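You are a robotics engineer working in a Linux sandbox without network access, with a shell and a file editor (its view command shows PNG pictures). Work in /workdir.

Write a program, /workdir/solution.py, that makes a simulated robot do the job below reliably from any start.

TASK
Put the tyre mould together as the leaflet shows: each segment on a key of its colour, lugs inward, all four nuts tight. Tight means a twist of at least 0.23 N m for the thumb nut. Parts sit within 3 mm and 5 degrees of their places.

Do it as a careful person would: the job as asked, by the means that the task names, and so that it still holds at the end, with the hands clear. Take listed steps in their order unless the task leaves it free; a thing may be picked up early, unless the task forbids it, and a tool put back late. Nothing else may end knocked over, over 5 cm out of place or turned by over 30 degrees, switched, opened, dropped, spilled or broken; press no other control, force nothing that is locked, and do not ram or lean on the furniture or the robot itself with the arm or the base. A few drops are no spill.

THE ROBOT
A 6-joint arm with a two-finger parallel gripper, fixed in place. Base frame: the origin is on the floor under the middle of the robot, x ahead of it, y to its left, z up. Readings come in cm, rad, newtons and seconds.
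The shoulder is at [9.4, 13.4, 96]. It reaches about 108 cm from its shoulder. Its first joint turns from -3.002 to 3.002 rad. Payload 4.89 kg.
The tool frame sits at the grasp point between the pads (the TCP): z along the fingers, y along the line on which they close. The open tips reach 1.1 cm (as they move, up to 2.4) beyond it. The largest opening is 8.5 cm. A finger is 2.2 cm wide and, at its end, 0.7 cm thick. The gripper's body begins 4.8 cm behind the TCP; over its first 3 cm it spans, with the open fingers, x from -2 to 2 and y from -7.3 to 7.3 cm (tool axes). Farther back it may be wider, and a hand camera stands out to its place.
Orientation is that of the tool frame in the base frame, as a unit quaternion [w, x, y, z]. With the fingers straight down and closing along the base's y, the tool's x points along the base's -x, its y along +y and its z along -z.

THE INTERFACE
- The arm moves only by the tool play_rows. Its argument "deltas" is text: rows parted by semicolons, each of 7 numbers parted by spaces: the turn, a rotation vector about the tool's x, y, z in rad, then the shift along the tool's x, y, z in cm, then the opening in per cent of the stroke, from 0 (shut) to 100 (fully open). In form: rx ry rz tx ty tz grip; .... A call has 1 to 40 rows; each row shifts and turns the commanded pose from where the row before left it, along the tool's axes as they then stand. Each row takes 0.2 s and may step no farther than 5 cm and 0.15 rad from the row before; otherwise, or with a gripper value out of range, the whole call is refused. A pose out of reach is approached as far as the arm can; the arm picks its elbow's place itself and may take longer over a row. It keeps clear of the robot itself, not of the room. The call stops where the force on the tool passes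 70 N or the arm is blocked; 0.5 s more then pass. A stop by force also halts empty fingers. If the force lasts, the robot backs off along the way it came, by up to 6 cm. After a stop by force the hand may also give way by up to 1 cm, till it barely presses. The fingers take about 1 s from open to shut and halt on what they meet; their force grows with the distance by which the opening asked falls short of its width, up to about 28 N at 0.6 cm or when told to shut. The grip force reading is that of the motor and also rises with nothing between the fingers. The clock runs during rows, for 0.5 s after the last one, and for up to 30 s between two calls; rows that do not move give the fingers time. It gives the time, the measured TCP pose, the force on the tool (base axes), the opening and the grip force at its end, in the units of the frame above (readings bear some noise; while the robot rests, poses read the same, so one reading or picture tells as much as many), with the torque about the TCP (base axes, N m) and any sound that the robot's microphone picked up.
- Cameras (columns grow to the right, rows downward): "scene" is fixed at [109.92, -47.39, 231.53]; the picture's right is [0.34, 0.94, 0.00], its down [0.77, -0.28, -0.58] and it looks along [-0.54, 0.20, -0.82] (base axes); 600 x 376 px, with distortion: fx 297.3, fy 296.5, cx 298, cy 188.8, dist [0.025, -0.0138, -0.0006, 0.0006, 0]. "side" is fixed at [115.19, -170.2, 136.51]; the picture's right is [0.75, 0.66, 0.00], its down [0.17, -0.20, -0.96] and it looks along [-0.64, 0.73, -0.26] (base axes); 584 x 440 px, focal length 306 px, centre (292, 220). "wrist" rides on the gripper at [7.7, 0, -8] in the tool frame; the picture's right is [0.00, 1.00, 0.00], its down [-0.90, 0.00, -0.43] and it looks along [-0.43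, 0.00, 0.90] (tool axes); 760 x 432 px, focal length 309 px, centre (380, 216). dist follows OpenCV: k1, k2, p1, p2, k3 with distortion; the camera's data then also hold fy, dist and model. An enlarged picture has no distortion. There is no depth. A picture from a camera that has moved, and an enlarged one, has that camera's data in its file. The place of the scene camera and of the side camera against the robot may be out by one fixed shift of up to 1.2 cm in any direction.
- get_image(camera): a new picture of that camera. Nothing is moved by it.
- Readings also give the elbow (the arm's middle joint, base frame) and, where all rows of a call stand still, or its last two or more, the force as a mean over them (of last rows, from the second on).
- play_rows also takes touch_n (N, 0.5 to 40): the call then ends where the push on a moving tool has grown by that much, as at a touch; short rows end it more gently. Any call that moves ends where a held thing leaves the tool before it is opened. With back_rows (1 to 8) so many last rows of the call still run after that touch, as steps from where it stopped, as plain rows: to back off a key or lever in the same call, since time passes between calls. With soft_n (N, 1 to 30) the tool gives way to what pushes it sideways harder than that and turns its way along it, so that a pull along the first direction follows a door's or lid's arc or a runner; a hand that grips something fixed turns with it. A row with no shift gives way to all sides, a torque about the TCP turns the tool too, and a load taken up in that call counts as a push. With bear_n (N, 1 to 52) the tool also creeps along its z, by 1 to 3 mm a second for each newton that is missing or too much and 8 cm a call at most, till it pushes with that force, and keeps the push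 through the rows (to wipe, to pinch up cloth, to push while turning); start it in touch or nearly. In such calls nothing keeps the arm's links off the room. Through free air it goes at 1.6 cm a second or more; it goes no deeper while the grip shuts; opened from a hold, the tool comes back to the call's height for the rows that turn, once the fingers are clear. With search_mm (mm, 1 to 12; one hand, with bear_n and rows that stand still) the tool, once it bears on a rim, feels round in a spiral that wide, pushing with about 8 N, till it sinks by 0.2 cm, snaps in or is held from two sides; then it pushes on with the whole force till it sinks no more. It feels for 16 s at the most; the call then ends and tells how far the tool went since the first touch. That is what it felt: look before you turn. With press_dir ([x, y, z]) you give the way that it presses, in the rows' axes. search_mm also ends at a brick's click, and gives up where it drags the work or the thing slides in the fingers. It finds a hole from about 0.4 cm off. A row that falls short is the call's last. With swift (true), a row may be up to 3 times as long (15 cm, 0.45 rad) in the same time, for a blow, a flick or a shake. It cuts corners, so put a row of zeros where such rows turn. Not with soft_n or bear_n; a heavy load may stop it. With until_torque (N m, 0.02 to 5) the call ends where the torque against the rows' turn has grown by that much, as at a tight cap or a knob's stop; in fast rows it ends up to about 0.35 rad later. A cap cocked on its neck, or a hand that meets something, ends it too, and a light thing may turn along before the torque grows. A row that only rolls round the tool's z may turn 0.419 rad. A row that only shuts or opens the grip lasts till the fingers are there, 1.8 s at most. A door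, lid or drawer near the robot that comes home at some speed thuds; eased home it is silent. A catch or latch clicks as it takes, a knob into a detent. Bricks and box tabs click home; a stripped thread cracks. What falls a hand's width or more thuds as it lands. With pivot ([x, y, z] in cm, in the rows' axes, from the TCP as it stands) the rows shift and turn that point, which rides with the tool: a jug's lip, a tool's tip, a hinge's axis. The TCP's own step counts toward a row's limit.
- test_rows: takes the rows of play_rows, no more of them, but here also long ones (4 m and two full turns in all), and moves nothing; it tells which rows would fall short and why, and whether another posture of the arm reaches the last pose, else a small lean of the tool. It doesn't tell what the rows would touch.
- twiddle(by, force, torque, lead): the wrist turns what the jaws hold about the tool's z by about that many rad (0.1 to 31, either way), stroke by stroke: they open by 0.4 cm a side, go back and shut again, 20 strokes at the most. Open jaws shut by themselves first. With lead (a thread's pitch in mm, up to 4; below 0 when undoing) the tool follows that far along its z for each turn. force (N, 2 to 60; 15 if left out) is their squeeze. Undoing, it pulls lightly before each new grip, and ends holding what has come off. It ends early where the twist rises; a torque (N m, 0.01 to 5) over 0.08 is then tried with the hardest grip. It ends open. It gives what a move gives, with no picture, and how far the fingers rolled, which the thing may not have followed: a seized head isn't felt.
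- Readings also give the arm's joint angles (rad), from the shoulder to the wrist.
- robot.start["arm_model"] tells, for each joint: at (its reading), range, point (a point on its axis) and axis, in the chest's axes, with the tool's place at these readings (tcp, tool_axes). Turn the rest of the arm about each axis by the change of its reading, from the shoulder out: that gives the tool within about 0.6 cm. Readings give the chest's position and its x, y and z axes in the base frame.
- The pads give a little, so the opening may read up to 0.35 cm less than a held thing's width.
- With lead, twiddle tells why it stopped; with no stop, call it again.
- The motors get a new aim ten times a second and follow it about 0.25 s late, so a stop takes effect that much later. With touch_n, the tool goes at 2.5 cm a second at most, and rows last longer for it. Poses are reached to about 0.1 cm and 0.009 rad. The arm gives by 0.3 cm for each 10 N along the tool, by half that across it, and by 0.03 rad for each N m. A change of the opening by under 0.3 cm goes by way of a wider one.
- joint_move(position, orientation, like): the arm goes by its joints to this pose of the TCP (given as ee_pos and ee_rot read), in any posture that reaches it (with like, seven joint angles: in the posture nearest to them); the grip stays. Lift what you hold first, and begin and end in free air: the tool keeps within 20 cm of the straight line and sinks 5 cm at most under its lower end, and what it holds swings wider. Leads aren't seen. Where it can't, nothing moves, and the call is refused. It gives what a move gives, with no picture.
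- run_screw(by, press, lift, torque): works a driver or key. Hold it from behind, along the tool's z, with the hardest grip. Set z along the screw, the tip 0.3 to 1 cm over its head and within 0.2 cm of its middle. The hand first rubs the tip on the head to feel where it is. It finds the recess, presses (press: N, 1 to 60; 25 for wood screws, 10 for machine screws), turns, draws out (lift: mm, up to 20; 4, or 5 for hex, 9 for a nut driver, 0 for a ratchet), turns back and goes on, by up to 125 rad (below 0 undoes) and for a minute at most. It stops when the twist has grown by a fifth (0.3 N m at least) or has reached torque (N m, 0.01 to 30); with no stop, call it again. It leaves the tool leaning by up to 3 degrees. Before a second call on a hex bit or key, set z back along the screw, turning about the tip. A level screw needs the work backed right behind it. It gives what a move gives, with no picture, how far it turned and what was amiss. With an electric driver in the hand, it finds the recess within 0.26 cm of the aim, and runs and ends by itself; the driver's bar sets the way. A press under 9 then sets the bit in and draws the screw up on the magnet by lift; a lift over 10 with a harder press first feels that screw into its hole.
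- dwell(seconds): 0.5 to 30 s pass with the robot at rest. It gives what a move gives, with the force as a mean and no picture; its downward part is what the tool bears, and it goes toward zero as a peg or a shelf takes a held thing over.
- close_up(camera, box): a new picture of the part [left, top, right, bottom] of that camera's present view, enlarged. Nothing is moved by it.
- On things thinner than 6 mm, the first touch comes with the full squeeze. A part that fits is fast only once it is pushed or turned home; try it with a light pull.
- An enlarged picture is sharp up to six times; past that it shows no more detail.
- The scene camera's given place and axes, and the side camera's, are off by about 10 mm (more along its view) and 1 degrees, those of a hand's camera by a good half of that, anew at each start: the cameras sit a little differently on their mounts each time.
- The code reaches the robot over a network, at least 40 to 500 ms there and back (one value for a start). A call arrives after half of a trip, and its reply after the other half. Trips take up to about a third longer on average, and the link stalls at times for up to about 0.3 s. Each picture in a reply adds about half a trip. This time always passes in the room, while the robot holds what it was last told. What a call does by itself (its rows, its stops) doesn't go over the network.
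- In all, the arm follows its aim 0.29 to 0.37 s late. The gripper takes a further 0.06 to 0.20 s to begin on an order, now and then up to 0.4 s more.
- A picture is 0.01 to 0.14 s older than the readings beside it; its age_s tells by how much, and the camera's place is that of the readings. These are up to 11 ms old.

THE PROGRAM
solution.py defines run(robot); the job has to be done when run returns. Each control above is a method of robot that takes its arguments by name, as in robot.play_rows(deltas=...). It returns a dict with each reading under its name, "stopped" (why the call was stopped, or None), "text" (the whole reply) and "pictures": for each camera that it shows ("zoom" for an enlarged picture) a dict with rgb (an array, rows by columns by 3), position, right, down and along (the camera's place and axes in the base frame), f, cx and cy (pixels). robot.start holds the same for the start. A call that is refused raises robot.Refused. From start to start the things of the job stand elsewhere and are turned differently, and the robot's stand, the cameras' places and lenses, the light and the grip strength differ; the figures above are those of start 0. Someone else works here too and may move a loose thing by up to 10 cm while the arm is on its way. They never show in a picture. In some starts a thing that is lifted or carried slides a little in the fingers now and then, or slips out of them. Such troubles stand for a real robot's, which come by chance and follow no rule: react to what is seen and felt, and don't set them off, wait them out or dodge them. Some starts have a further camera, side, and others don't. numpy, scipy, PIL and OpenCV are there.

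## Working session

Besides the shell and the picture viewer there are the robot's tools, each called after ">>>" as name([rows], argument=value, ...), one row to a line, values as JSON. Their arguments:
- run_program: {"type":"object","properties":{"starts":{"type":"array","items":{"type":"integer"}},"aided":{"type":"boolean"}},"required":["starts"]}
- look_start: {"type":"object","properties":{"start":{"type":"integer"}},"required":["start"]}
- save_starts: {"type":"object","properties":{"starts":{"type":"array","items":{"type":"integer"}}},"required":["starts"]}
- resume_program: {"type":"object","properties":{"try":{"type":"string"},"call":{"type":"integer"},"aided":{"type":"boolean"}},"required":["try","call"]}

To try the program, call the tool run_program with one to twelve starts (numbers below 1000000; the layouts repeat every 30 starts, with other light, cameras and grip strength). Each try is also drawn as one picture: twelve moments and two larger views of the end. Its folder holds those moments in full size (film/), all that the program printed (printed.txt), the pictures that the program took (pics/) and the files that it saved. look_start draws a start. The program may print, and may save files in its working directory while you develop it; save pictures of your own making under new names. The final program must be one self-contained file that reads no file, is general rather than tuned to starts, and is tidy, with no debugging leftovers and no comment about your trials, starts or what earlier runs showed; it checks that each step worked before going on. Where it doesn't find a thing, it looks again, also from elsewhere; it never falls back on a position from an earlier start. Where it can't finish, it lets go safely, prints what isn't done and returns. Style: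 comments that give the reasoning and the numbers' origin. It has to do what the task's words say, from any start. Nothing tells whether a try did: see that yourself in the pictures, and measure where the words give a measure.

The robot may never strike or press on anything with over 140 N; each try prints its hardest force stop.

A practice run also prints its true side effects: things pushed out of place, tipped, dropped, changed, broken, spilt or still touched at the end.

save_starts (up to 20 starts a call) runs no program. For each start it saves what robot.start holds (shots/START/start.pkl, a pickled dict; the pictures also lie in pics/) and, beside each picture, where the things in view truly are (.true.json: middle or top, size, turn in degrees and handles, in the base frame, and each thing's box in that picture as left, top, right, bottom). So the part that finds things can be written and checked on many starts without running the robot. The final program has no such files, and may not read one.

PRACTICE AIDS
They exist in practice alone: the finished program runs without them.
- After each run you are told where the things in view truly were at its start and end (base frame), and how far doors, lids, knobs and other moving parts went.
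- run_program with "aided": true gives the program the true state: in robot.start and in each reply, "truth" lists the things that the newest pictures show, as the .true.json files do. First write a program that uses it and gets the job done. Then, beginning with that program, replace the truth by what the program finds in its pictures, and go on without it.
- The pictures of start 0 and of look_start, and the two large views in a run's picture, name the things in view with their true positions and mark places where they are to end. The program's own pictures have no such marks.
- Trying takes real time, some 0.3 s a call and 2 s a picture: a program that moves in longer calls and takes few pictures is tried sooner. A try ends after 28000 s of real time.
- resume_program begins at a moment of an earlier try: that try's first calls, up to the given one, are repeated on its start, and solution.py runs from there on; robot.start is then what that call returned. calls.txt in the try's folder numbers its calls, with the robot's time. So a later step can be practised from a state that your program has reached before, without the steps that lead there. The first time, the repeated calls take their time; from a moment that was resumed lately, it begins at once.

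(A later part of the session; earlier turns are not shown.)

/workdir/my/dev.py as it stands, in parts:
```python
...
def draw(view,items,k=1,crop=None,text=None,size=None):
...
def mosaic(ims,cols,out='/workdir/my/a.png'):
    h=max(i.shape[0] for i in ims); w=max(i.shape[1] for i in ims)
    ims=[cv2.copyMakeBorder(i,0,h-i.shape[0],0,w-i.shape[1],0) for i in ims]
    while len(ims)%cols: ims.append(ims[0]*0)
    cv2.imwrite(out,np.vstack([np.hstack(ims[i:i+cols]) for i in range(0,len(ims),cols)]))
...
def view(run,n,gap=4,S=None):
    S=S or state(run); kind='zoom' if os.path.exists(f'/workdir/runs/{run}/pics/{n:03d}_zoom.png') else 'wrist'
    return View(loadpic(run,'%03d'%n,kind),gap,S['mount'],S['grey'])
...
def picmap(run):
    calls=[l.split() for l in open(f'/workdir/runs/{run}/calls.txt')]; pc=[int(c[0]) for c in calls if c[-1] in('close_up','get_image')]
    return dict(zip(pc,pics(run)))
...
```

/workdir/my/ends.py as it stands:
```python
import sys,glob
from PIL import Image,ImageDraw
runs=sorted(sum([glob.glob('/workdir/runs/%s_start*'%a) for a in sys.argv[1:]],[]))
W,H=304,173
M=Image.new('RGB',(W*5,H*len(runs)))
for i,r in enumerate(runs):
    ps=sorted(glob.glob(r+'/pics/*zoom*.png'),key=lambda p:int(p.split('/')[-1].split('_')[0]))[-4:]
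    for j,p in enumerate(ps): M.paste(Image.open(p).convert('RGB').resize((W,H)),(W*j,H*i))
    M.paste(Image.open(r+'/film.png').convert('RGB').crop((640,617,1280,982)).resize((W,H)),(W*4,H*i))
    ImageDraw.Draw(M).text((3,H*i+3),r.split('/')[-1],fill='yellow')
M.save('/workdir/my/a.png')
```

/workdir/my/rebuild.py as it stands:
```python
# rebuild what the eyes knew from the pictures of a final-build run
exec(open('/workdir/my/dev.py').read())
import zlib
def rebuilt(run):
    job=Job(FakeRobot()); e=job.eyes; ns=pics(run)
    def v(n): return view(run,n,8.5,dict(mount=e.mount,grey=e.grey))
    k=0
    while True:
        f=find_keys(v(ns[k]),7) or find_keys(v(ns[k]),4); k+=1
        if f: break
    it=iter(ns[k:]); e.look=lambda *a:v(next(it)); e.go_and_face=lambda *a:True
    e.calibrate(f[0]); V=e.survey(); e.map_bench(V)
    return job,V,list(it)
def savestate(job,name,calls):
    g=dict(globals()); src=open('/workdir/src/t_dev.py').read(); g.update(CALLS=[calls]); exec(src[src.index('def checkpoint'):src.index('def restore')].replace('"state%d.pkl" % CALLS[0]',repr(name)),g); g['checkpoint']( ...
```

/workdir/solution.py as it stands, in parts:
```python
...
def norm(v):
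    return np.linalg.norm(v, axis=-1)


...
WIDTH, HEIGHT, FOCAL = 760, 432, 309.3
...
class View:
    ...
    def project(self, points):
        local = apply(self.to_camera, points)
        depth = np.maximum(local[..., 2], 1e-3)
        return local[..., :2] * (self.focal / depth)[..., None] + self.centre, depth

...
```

View /workdir/my/a.png

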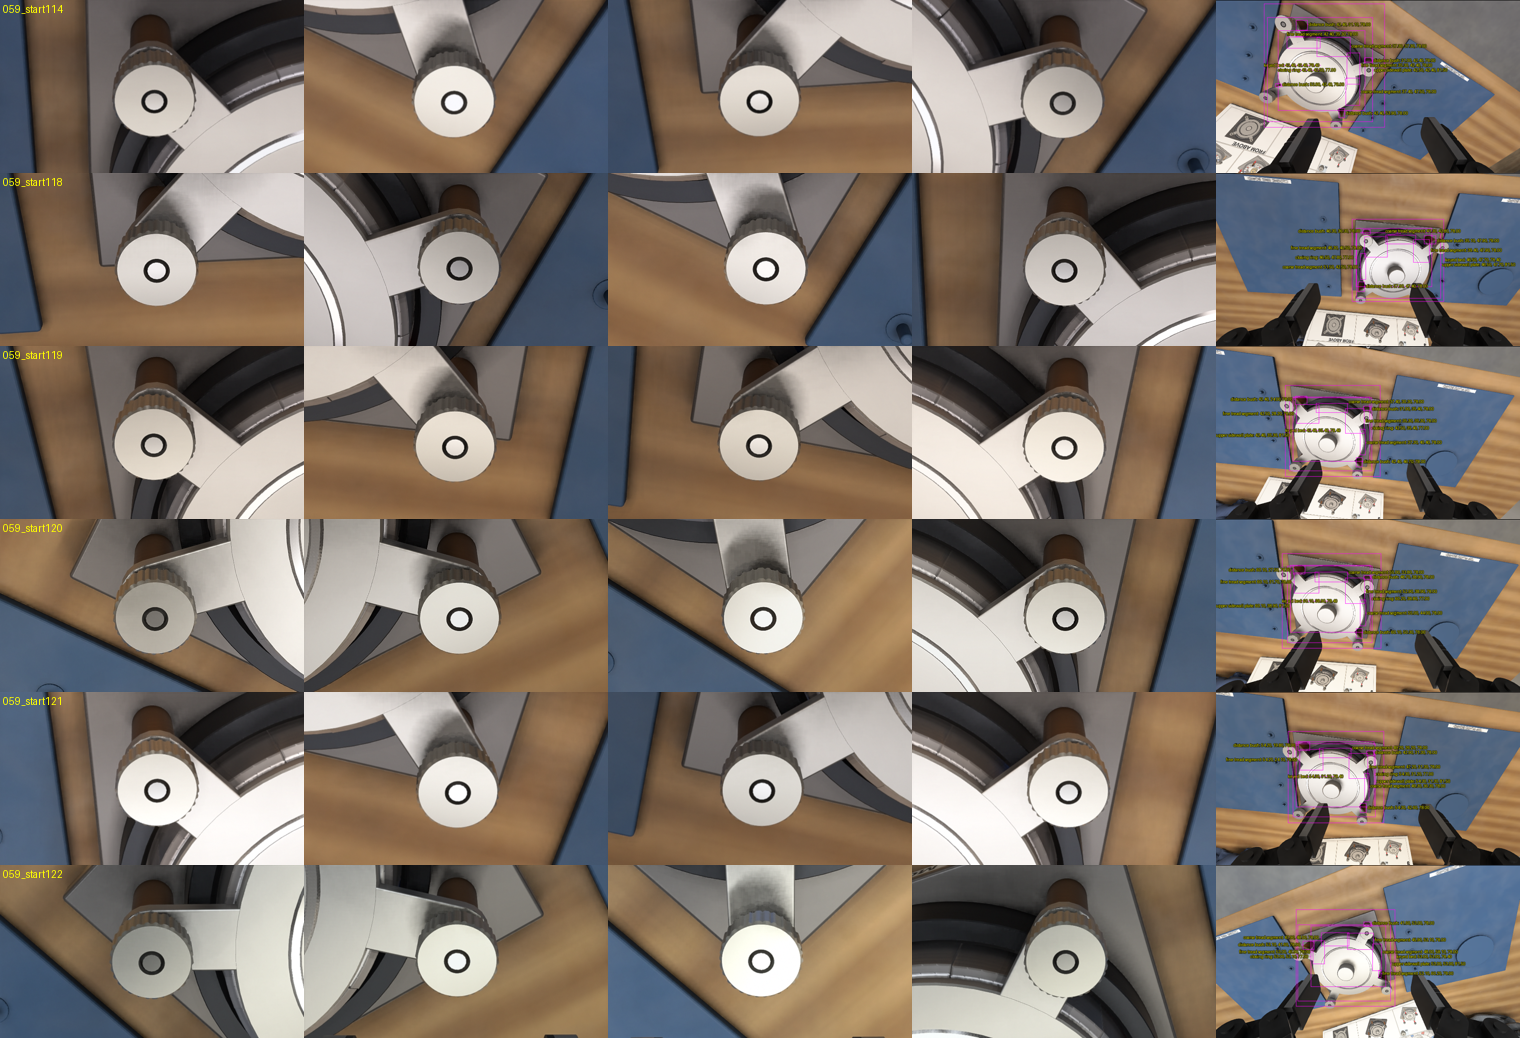

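>>> run_program(starts=[123,124,125,126,127,128])

```text
start 123: the program ran to its end; ended at 2125 s after 834 calls; force stops 0; side effects: none; picture: runs/060_start123/film.png
truly, at the start (base frame, cm): keyed bed middle [49.5, 35.4, 78.4], turned -45.0 degrees; lower sidewall plate middle [77.8, 15.1, 75.9], turned -45.0 degrees; bead core middle [23.3, 41.8, 75.9], turned -153.0 degrees; closing ring middle [77.8, 15.1, 76.0], turned -45.0 degrees; upper sidewall plate middle [27.7, 70.4, 76.6], turned 35.0 degrees; coarse tread segment middle [12.8, 45.5, 76.7], turned 5.0 degrees; fine tread segment middle [65.2, 8.1, 77.0], turned -45.0 degrees; coarse tread segment middle [17.8, 56.8, 77.0], turned -28.0 degrees; fine tread segment middle [71.9, 1.4, 77.0], turned -45.0 degrees; coarse tread segment middle [7.0, 57.9, 76.8], turned -30.0 degrees; fine tread segment middle [57.8, 4.1, 77.0], turned 27.0 degrees; coarse tread segment middle [32.9, 46.1, 77.0], turned 0.0 degrees; fine tread segment middle [56.8, 11.3, 77.0], turned -126.0 degrees; distance bush middle [51.7, 60.4, 74.8], turned 136.0 degrees; distance bush middle [28.2, 37.4, 77.0], turned -110.0 degrees; distance bush middle [38.4, 50.8, 77.0], turned 24.0 degrees
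truly, at the end (base frame, cm): keyed bed middle [49.5, 35.4, 78.4], turned -45.0 degrees; lower sidewall plate middle [49.5, 35.4, 76.9], turned -30.0 degrees; bead core middle [49.5, 35.3, 79.1], turned 140.0 degrees; closing ring middle [49.6, 35.4, 77.0], turned -16.0 degrees; upper sidewall plate middle [49.5, 35.3, 81.5], turned -45.0 degrees; coarse tread segment middle [44.4, 30.3, 78.0], turned 135.0 degrees; fine tread segment middle [56.6, 35.4, 78.0], turned -90.0 degrees; coarse tread segment middle [54.6, 40.4, 78.0], turned -45.0 degrees; fine tread segment middle [49.5, 42.5, 78.0], turned 0.0 degrees; coarse tread segment middle [54.6, 30.3, 78.0], turned -135.0 degrees; fine tread segment middle [42.3, 35.3, 78.0], turned 90.0 degrees; coarse tread segment middle [44.4, 40.4, 78.0], turned 45.0 degrees; fine tread segment middle [49.5, 28.2, 78.0], turned -180.0 degrees; distance bush middle [49.5, 24.0, 78.0], turned 53.0 degrees; distance bush middle [38.1, 35.3, 78.0], turned -129.0 degrees; distance bush middle [49.5, 46.7, 78.0], turned 53.0 degrees
Trouble: the coarse segment slipped out
Trouble: the thumb nut slipped out
The mould is together, and all four nuts are tight.

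start 124: the program ran to its end; ended at 1753 s after 787 calls; force stops 0; side effects: none; picture: runs/060_start124/film.png
truly, at the start (base frame, cm): keyed bed middle [46.0, 38.9, 78.4], turned -45.0 degrees; lower sidewall plate middle [75.0, 19.9, 75.9], turned -42.0 degrees; bead core middle [22.5, 36.4, 75.6], turned 74.0 degrees; closing ring middle [75.0, 19.9, 76.0], turned -42.0 degrees; upper sidewall plate middle [25.7, 68.1, 76.7], turned -45.0 degrees; coarse tread segment middle [11.4, 62.0, 77.0], turned -45.0 degrees; fine tread segment middle [51.9, 23.1, 77.0], turned 64.0 degrees; coarse tread segment middle [39.7, 62.5, 77.1], turned -10.0 degrees; fine tread segment middle [68.9, 1.2, 77.0], turned 8.0 degrees; coarse tread segment middle [8.4, 49.6, 76.7], turned -94.0 degrees; fine tread segment middle [58.6, 7.6, 77.0], turned -42.0 degrees; coarse tread segment middle [3.6, 68.9, 76.2], turned -171.0 degrees; fine tread segment middle [51.3, 5.6, 76.2], turned 135.0 degrees; distance bush middle [34.0, 47.3, 77.0], turned 3.0 degrees; distance bush middle [18.7, 46.7, 77.0], turned -10.0 degrees; distance bush middle [58.0, 48.3, 76.2], turned 37.0 degrees
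truly, at the end (base frame, cm): keyed bed middle [46.0, 38.9, 78.4], turned -45.0 degrees; lower sidewall plate middle [46.0, 38.9, 76.9], turned -31.0 degrees; bead core middle [46.0, 38.9, 79.1], turned 59.0 degrees; closing ring middle [46.0, 38.8, 77.0], turned -24.0 degrees; upper sidewall plate middle [46.0, 39.0, 81.5], turned -135.0 degrees; coarse tread segment middle [51.1, 44.0, 78.0], turned -45.0 degrees; fine tread segment middle [46.0, 31.7, 78.0], turned 180.0 degrees; coarse tread segment middle [40.9, 44.0, 78.0], turned 45.0 degrees; fine tread segment middle [46.0, 46.0, 78.0], turned 0.0 degrees; coarse tread segment middle [51.1, 33.8, 78.0], turned -135.0 degrees; fine tread segment middle [53.2, 38.9, 78.0], turned -90.0 degrees; coarse tread segment middle [40.9, 33.8, 78.0], turned 135.0 degrees; fine tread segment middle [38.8, 38.9, 78.0], turned 90.0 degrees; distance bush middle [34.6, 38.9, 78.0], turned -26.0 degrees; distance bush middle [46.0, 50.3, 78.0], turned 7.0 degrees; distance bush middle [57.3, 38.9, 78.0], turned 19.0 degrees
Trouble: the fine segment is not in its place
The mould is together, and all four nuts are tight.

start 125: the program ran to its end; ended at 1990 s after 844 calls; force stops 0; side effects: none; picture: runs/060_start125/film.png
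truly, at the start (base frame, cm): keyed bed middle [49.5, 35.4, 78.4], turned -45.0 degrees; lower sidewall plate middle [77.8, 15.1, 75.9], turned -45.0 degrees; bead core middle [41.6, 19.7, 75.1], turned -154.0 degrees; closing ring middle [77.8, 15.1, 76.0], turned -45.0 degrees; upper sidewall plate middle [33.2, 69.4, 76.5], turned -124.0 degrees; coarse tread segment middle [9.5, 69.1, 76.2], turned 4.0 degrees; fine tread segment middle [65.7, 30.2, 77.0], turned 24.0 degrees; coarse tread segment middle [2.1, 62.2, 76.2], turned -151.0 degrees; fine tread segment middle [65.5, 6.9, 77.0], turned -25.0 degrees; coarse tread segment middle [14.5, 58.3, 77.0], turned 64.0 degrees; fine tread segment middle [73.1, -4.0, 77.0], turned 82.0 degrees; coarse tread segment middle [38.9, 46.9, 77.0], turned 66.0 degrees; fine tread segment middle [46.7, 10.5, 76.2], turned 129.0 degrees; distance bush middle [45.2, 55.2, 77.0], turned 65.0 degrees; distance bush middle [37.2, 53.9, 77.0], turned -162.0 degrees; thumb nut middle [77.2, 33.8, 75.0], turned -55.0 degrees
truly, at the end (base frame, cm): keyed bed middle [49.5, 35.4, 78.4], turned -45.0 degrees; lower sidewall plate middle [49.5, 35.3, 76.9], turned -30.0 degrees; closing ring middle [49.6, 35.3, 77.0], turned -25.0 degrees; upper sidewall plate middle [49.5, 35.3, 81.5], turned -135.0 degrees; fine tread segment middle [49.5, 42.5, 78.0], turned 0.0 degrees; coarse tread segment middle [54.6, 30.2, 78.0], turned -135.0 degrees; fine tread segment middle [42.3, 35.3, 78.0], turned 90.0 degrees; coarse tread segment middle [44.4, 30.2, 78.0], turned 135.0 degrees; fine tread segment middle [49.5, 28.2, 78.0], turned -180.0 degrees; coarse tread segment middle [44.4, 40.4, 78.0], turned 45.0 degrees; fine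 tread segment middle [56.7, 35.3, 78.0], turned -90.0 degrees; distance bush middle [49.5, 46.7, 78.0], turned 98.0 degrees; distance bush middle [38.1, 35.3, 78.0], turned 137.0 degrees; distance bush middle [49.5, 24.0, 78.0], turned -139.0 degrees; thumb nut middle [60.9, 35.4, 81.8], turned -89.0 degrees; thumb nut middle [38.1, 35.4, 81.8], turned -48.0 degrees
Trouble: the fingers did not close on the coarse segment
Trouble: the coarse segment slipped out
The mould is together, and all four nuts are tight.

start 126: the program ran to its end; ended at 1921 s after 858 calls; force stops 0; side effects: none; picture: runs/060_start126/film.png
truly, at the start (base frame, cm): keyed bed middle [52.4, 44.3, 78.4], turned -140.0 degrees; lower sidewall plate middle [81.3, 25.7, 75.9], turned -45.0 degrees; bead core middle [36.9, 37.0, 75.1], turned 48.0 degrees; closing ring middle [81.3, 25.7, 76.0], turned -45.0 degrees; upper sidewall plate middle [30.7, 78.6, 76.7], turned -109.0 degrees; coarse tread segment middle [8.2, 73.5, 76.2], turned 83.0 degrees; fine tread segment middle [84.2, 5.1, 76.2], turned -63.0 degrees; coarse tread segment middle [25.2, 62.3, 77.0], turned -45.0 degrees; fine tread segment middle [72.9, 8.2, 77.0], turned -105.0 degrees; coarse tread segment middle [16.7, 59.6, 77.0], turned 132.0 degrees; fine tread segment middle [64.2, 16.2, 77.0], turned 50.0 degrees; coarse tread segment middle [29.2, 50.9, 77.0], turned 174.0 degrees; fine tread segment middle [55.7, 17.5, 76.8], turned -8.0 degrees; distance bush middle [49.1, 58.9, 75.7], turned -17.0 degrees; distance bush middle [40.9, 66.1, 77.0], turned -68.0 degrees; distance bush middle [61.0, 63.9, 76.2], turned -126.0 degrees
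truly, at the end (base frame, cm): keyed bed middle [52.4, 44.3, 78.4], turned -140.0 degrees; lower sidewall plate middle [52.4, 44.4, 76.9], turned -35.0 degrees; bead core middle [52.4, 44.3, 79.1], turned 47.0 degrees; closing ring middle [52.3, 44.4, 77.0], turned -32.0 degrees; upper sidewall plate middle [52.5, 44.2, 81.5], turned -50.0 degrees; coarse tread segment middle [57.9, 49.0, 78.0], turned -50.0 degrees; fine tread segment middle [59.5, 43.8, 78.0], turned -95.0 degrees; coarse tread segment middle [47.7, 49.9, 78.0], turned 41.0 degrees; fine tread segment middle [51.8, 37.2, 78.0], turned 176.0 degrees; coarse tread segment middle [57.1, 38.9, 78.0], turned -139.0 degrees; fine tread segment middle [45.2, 44.9, 78.0], turned 86.0 degrees; coarse tread segment middle [46.9, 39.7, 78.0], turned 131.0 degrees; fine tread segment middle [52.9, 51.5, 78.0], turned -5.0 degrees; distance bush middle [51.5, 33.0, 78.0], turned 77.0 degrees; distance bush middle [41.0, 45.3, 78.0], turned -102.0 degrees; distance bush middle [53.3, 55.7, 78.0], turned -88.0 degrees
Trouble: the coarse segment slipped out
The mould is together, and all four nuts are tight.

start 127: the program ran to its end; ended at 1784 s after 801 calls; force stops 0; side effects: none; picture: runs/060_start127/film.png
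truly, at the start (base frame, cm): keyed bed middle [54.3, 39.4, 78.4], turned -46.0 degrees; lower sidewall plate middle [81.3, 18.7, 75.9], turned -45.0 degrees; bead core middle [35.7, 33.5, 75.1], turned -16.0 degrees; closing ring middle [81.3, 18.7, 76.0], turned -45.0 degrees; upper sidewall plate middle [37.0, 76.5, 76.3], turned 176.0 degrees; coarse tread segment middle [6.5, 64.1, 76.2], turned 38.0 degrees; fine tread segment middle [68.8, 11.6, 77.0], turned -45.0 degrees; coarse tread segment middle [25.6, 45.3, 77.0], turned -134.0 degrees; fine tread segment middle [75.5, 4.9, 77.0], turned -45.0 degrees; coarse tread segment middle [18.2, 56.4, 77.0], turned -22.0 degrees; fine tread segment middle [56.8, 17.8, 77.0], turned -40.0 degrees; coarse tread segment middle [29.2, 55.7, 77.0], turned -37.0 degrees; fine tread segment middle [72.3, -3.5, 77.0], turned 9.0 degrees; distance bush middle [50.5, 63.2, 77.0], turned -73.0 degrees; distance bush middle [64.2, 49.7, 76.2], turned -95.0 degrees; distance bush middle [42.7, 28.3, 76.2], turned -11.0 degrees
truly, at the end (base frame, cm): keyed bed middle [54.3, 39.4, 78.4], turned -46.0 degrees; lower sidewall plate middle [54.3, 39.4, 76.9], turned -32.0 degrees; bead core middle [54.2, 39.4, 79.1], turned -48.0 degrees; closing ring middle [54.2, 39.3, 77.0], turned -26.0 degrees; upper sidewall plate middle [54.3, 39.4, 81.5], turned -136.0 degrees; coarse tread segment middle [49.0, 34.5, 78.0], turned 133.0 degrees; fine tread segment middle [54.5, 46.5, 78.0], turned -1.0 degrees; coarse tread segment middle [59.3, 34.2, 78.0], turned -136.0 degrees; fine tread segment middle [54.1, 32.2, 78.0], turned 179.0 degrees; coarse tread segment middle [59.5, 44.3, 78.0], turned -46.0 degrees; fine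 tread segment middle [61.4, 39.2, 78.0], turned -91.0 degrees; coarse tread segment middle [49.3, 44.6, 78.0], turned 43.0 degrees; fine tread segment middle [47.1, 39.6, 78.0], turned 88.0 degrees; distance bush middle [54.6, 50.8, 78.0], turned -58.0 degrees; distance bush middle [65.6, 39.1, 78.0], turned -100.0 degrees; distance bush middle [54.0, 28.0, 78.0], turned 34.0 degrees
The mould is together, and all four nuts are tight.

start 128: the program ran to its end; ended at 1939 s after 813 calls; force stops 0; side effects: none; picture: runs/060_start128/film.png
truly, at the start (base frame, cm): keyed bed middle [51.6, 36.2, 78.4], turned -44.0 degrees; lower sidewall plate middle [77.8, 15.1, 75.9], turned -45.0 degrees; bead core middle [35.2, 25.2, 75.1], turned 118.0 degrees; closing ring middle [77.8, 15.1, 76.0], turned -45.0 degrees; upper sidewall plate middle [30.7, 70.4, 76.6], turned -155.0 degrees; coarse tread segment middle [29.8, 40.5, 77.0], turned 147.0 degrees; fine tread segment middle [65.2, 8.1, 77.0], turned -45.0 degrees; coarse tread segment middle [25.5, 35.4, 77.0], turned 135.0 degrees; fine tread segment middle [76.2, -9.2, 76.2], turned -19.0 degrees; coarse tread segment middle [25.4, 49.6, 77.0], turned 37.0 degrees; fine tread segment middle [60.8, 3.7, 77.0], turned -45.0 degrees; coarse tread segment middle [40.0, 49.7, 77.0], turned 93.0 degrees; fine tread segment middle [67.6, -3.0, 77.0], turned -45.0 degrees; distance bush middle [33.0, 46.6, 77.0], turned -138.0 degrees; distance bush middle [42.4, 18.4, 76.2], turned -21.0 degrees; distance bush middle [43.1, 61.3, 77.0], turned 58.0 degrees
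truly, at the end (base frame, cm): keyed bed middle [51.6, 36.2, 78.4], turned -44.0 degrees; lower sidewall plate middle [51.6, 36.1, 76.9], turned -43.0 degrees; closing ring middle [51.6, 36.2, 77.0], turned -23.0 degrees; upper sidewall plate middle [51.6, 36.0, 81.5], turned 136.0 degrees; coarse tread segment middle [46.6, 31.0, 78.0], turned 136.0 degrees; fine tread segment middle [58.8, 36.3, 78.0], turned -89.0 degrees; coarse tread segment middle [56.8, 31.2, 78.0], turned -134.0 degrees; coarse tread segment middle [56.6, 41.4, 78.0], turned -44.0 degrees; fine tread segment middle [51.7, 29.0, 78.0], turned -179.0 degrees; coarse tread segment middle [46.4, 41.1, 78.0], turned 46.0 degrees; fine tread segment middle [44.4, 36.0, 78.0], turned 91.0 degrees; distance bush middle [40.2, 35.9, 78.0], turned -167.0 degrees; distance bush middle [51.8, 24.8, 78.0], turned 54.0 degrees; distance bush middle [51.4, 47.5, 78.0], turned 99.0 degrees; thumb nut middle [40.2, 35.9, 81.8], turned 22.0 degrees; thumb nut middle [51.8, 24.8, 81.8], turned 61.0 degrees
Trouble: the thumb nut is not where it was
The mould is together, and all four nuts are tight.
```

```bash
cd /workdir && cmp solution.py runs/060_start128/solution.py && python3 my/ends.py 060 && cp my/a.png my/b.png && cat > my/t38.py <<'EOF'
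exec(open('/workdir/my/rebuild.py').read())
log=lambda *a:None
ims=[]
for run in ['060_start125','060_start128','060_start124']:
    job,V,rest=rebuilt(run); e=job.eyes; S=dict(mount=e.mount,grey=e.grey)
    calls=[l.split() for l in open(f'/workdir/runs/{run}/calls.txt')]; kinds=[c[-1] for c in calls]; m=picmap(run); last=None
    for i in range(40,len(calls)-9):
        if kinds[i:i+9]==['test_rows','play_rows','close_up']*3:
            views=[view(run,m[int(calls[i+k][0])],8.5,S) for k in (2,5,8)]
            if all(norm(v.project(e.bed.position+2*Z)[0]-(WIDTH/2,HEIGHT/2))<40 for v in views): last=(calls[i][0],views)
    print(run,'mould seen at call',last[0])
    ims+=[draw(v,[],crop=(e.bed.position+2*Z,13),size=400,text=f'{run} call {last[0]}') for v in last[1]]
mosaic(ims,3)
EOF
python3 my/t38.py; grep -c . runs/06*/printed.txt; grep -h "slipped" runs/059*/printed.txt runs/060*/printed.txt | sort | uniq -c; grep -l "slipped" runs/059*/printed.txt runs/060*/printed.txt
```

```text
060_start125 mould seen at call 464
060_start128 mould seen at call 387
060_start124 mould seen at call 403
runs/060_start123/printed.txt:3
runs/060_start124/printed.txt:2
runs/060_start125/printed.txt:3
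runs/060_start126/printed.txt:2
runs/060_start127/printed.txt:1
runs/060_start128/printed.txt:2
      2 Trouble: the bush slipped out
      5 Trouble: the coarse segment slipped out
      1 Trouble: the fine segment slipped out
      1 Trouble: the lower plate slipped out
      1 Trouble: the thumb nut slipped out
runs/059_start119/printed.txt
runs/059_start120/printed.txt
runs/059_start122/printed.txt
runs/060_start123/printed.txt
runs/060_start125/printed.txt
runs/060_start126/printed.txt
```

View /workdir/my/b.png

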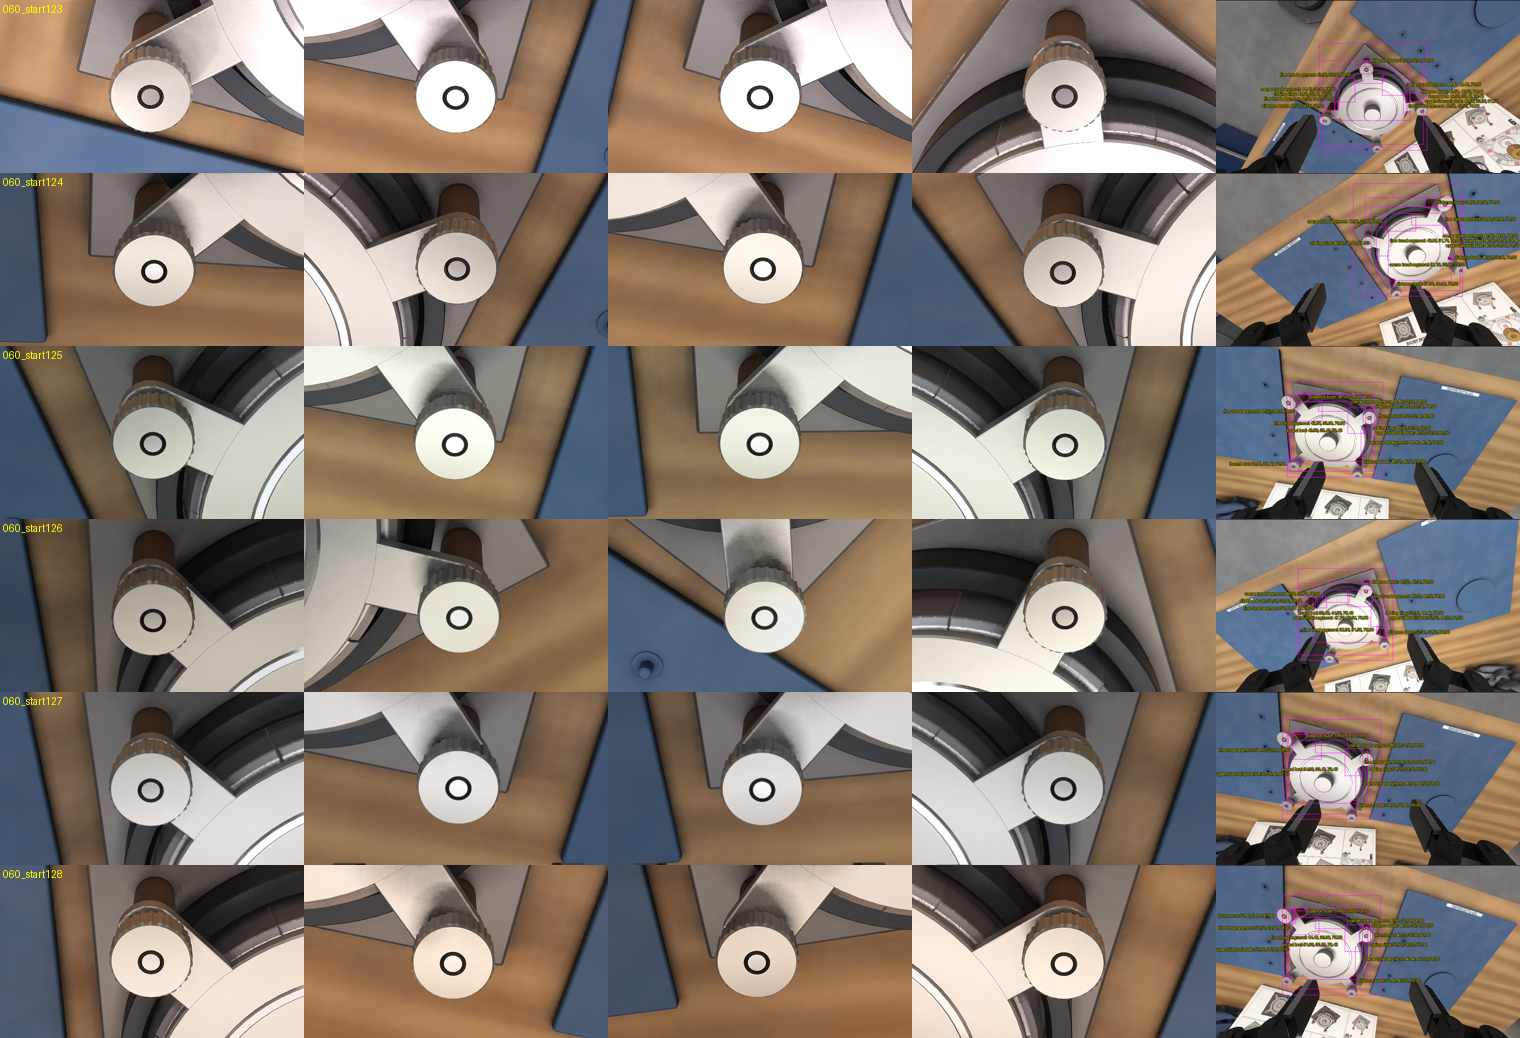

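View /workdir/my/a.png

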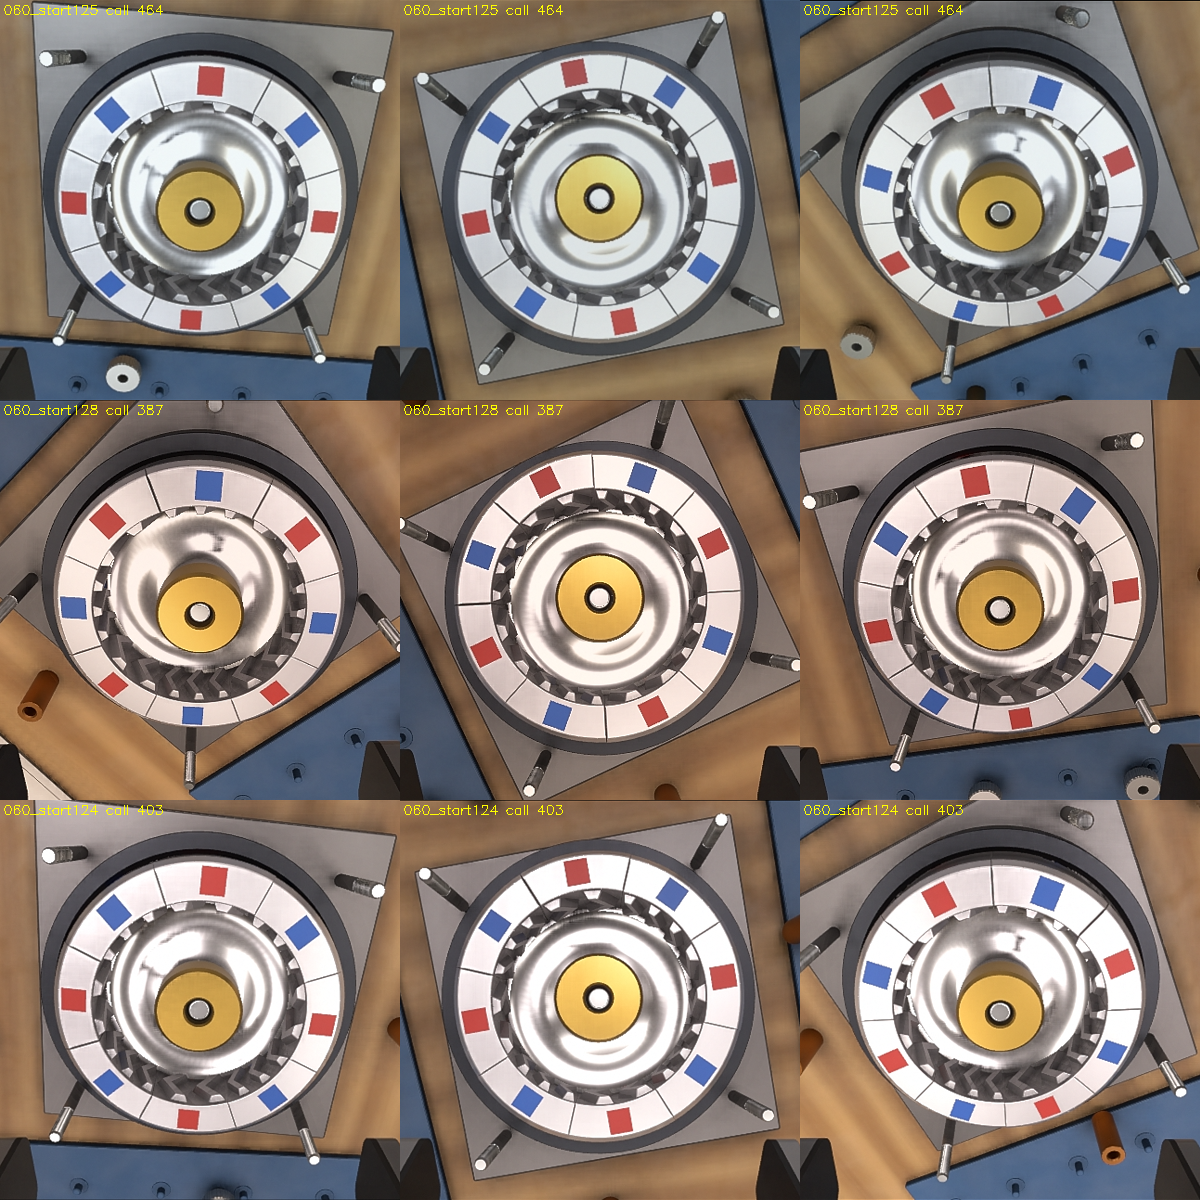

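```bash
cd /workdir && cmp solution.py my/final_v3.py && echo same-as-tested; grep -nE "^(import|from) " solution.py; grep -nEi "dbg|pickle|[^_.a-z]open\(|imread|imwrite|truth|start [0-9]|trial|earlier run" solution.py; sed -n 1,22p solution.py; tail -8 solution.py
```

```text
same-as-tested
1:from collections import namedtuple
2:from functools import cached_property, lru_cache
3:from itertools import combinations
5:import cv2
6:import numpy as np
7:from scipy import ndimage, stats
8:from scipy.optimize import least_squares
9:from scipy.spatial import ConvexHull
10:from scipy.spatial.transform import Rotation
from collections import namedtuple
from functools import cached_property, lru_cache
from itertools import combinations

import cv2
import numpy as np
from scipy import ndimage, stats
from scipy.optimize import least_squares
from scipy.spatial import ConvexHull
from scipy.spatial.transform import Rotation

# ----------------------------------------------------------------------------------------
# Geometry. Lengths are cm, angles rad; a pose is a 4 x 4 matrix.
# ----------------------------------------------------------------------------------------
X, Y, Z = np.eye(3)
QUARTERS = np.arange(4) * np.pi / 2
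FINGERS_DOWN = np.diag([-1.0, 1.0, -1.0])


def rot(vector):
    return Rotation.from_rotvec(vector).as_matrix()

        else:
            print("The mould is together, and all four nuts are tight.")


def run(robot):
    job = Job(robot)
    job.work()
    job.finish()
```

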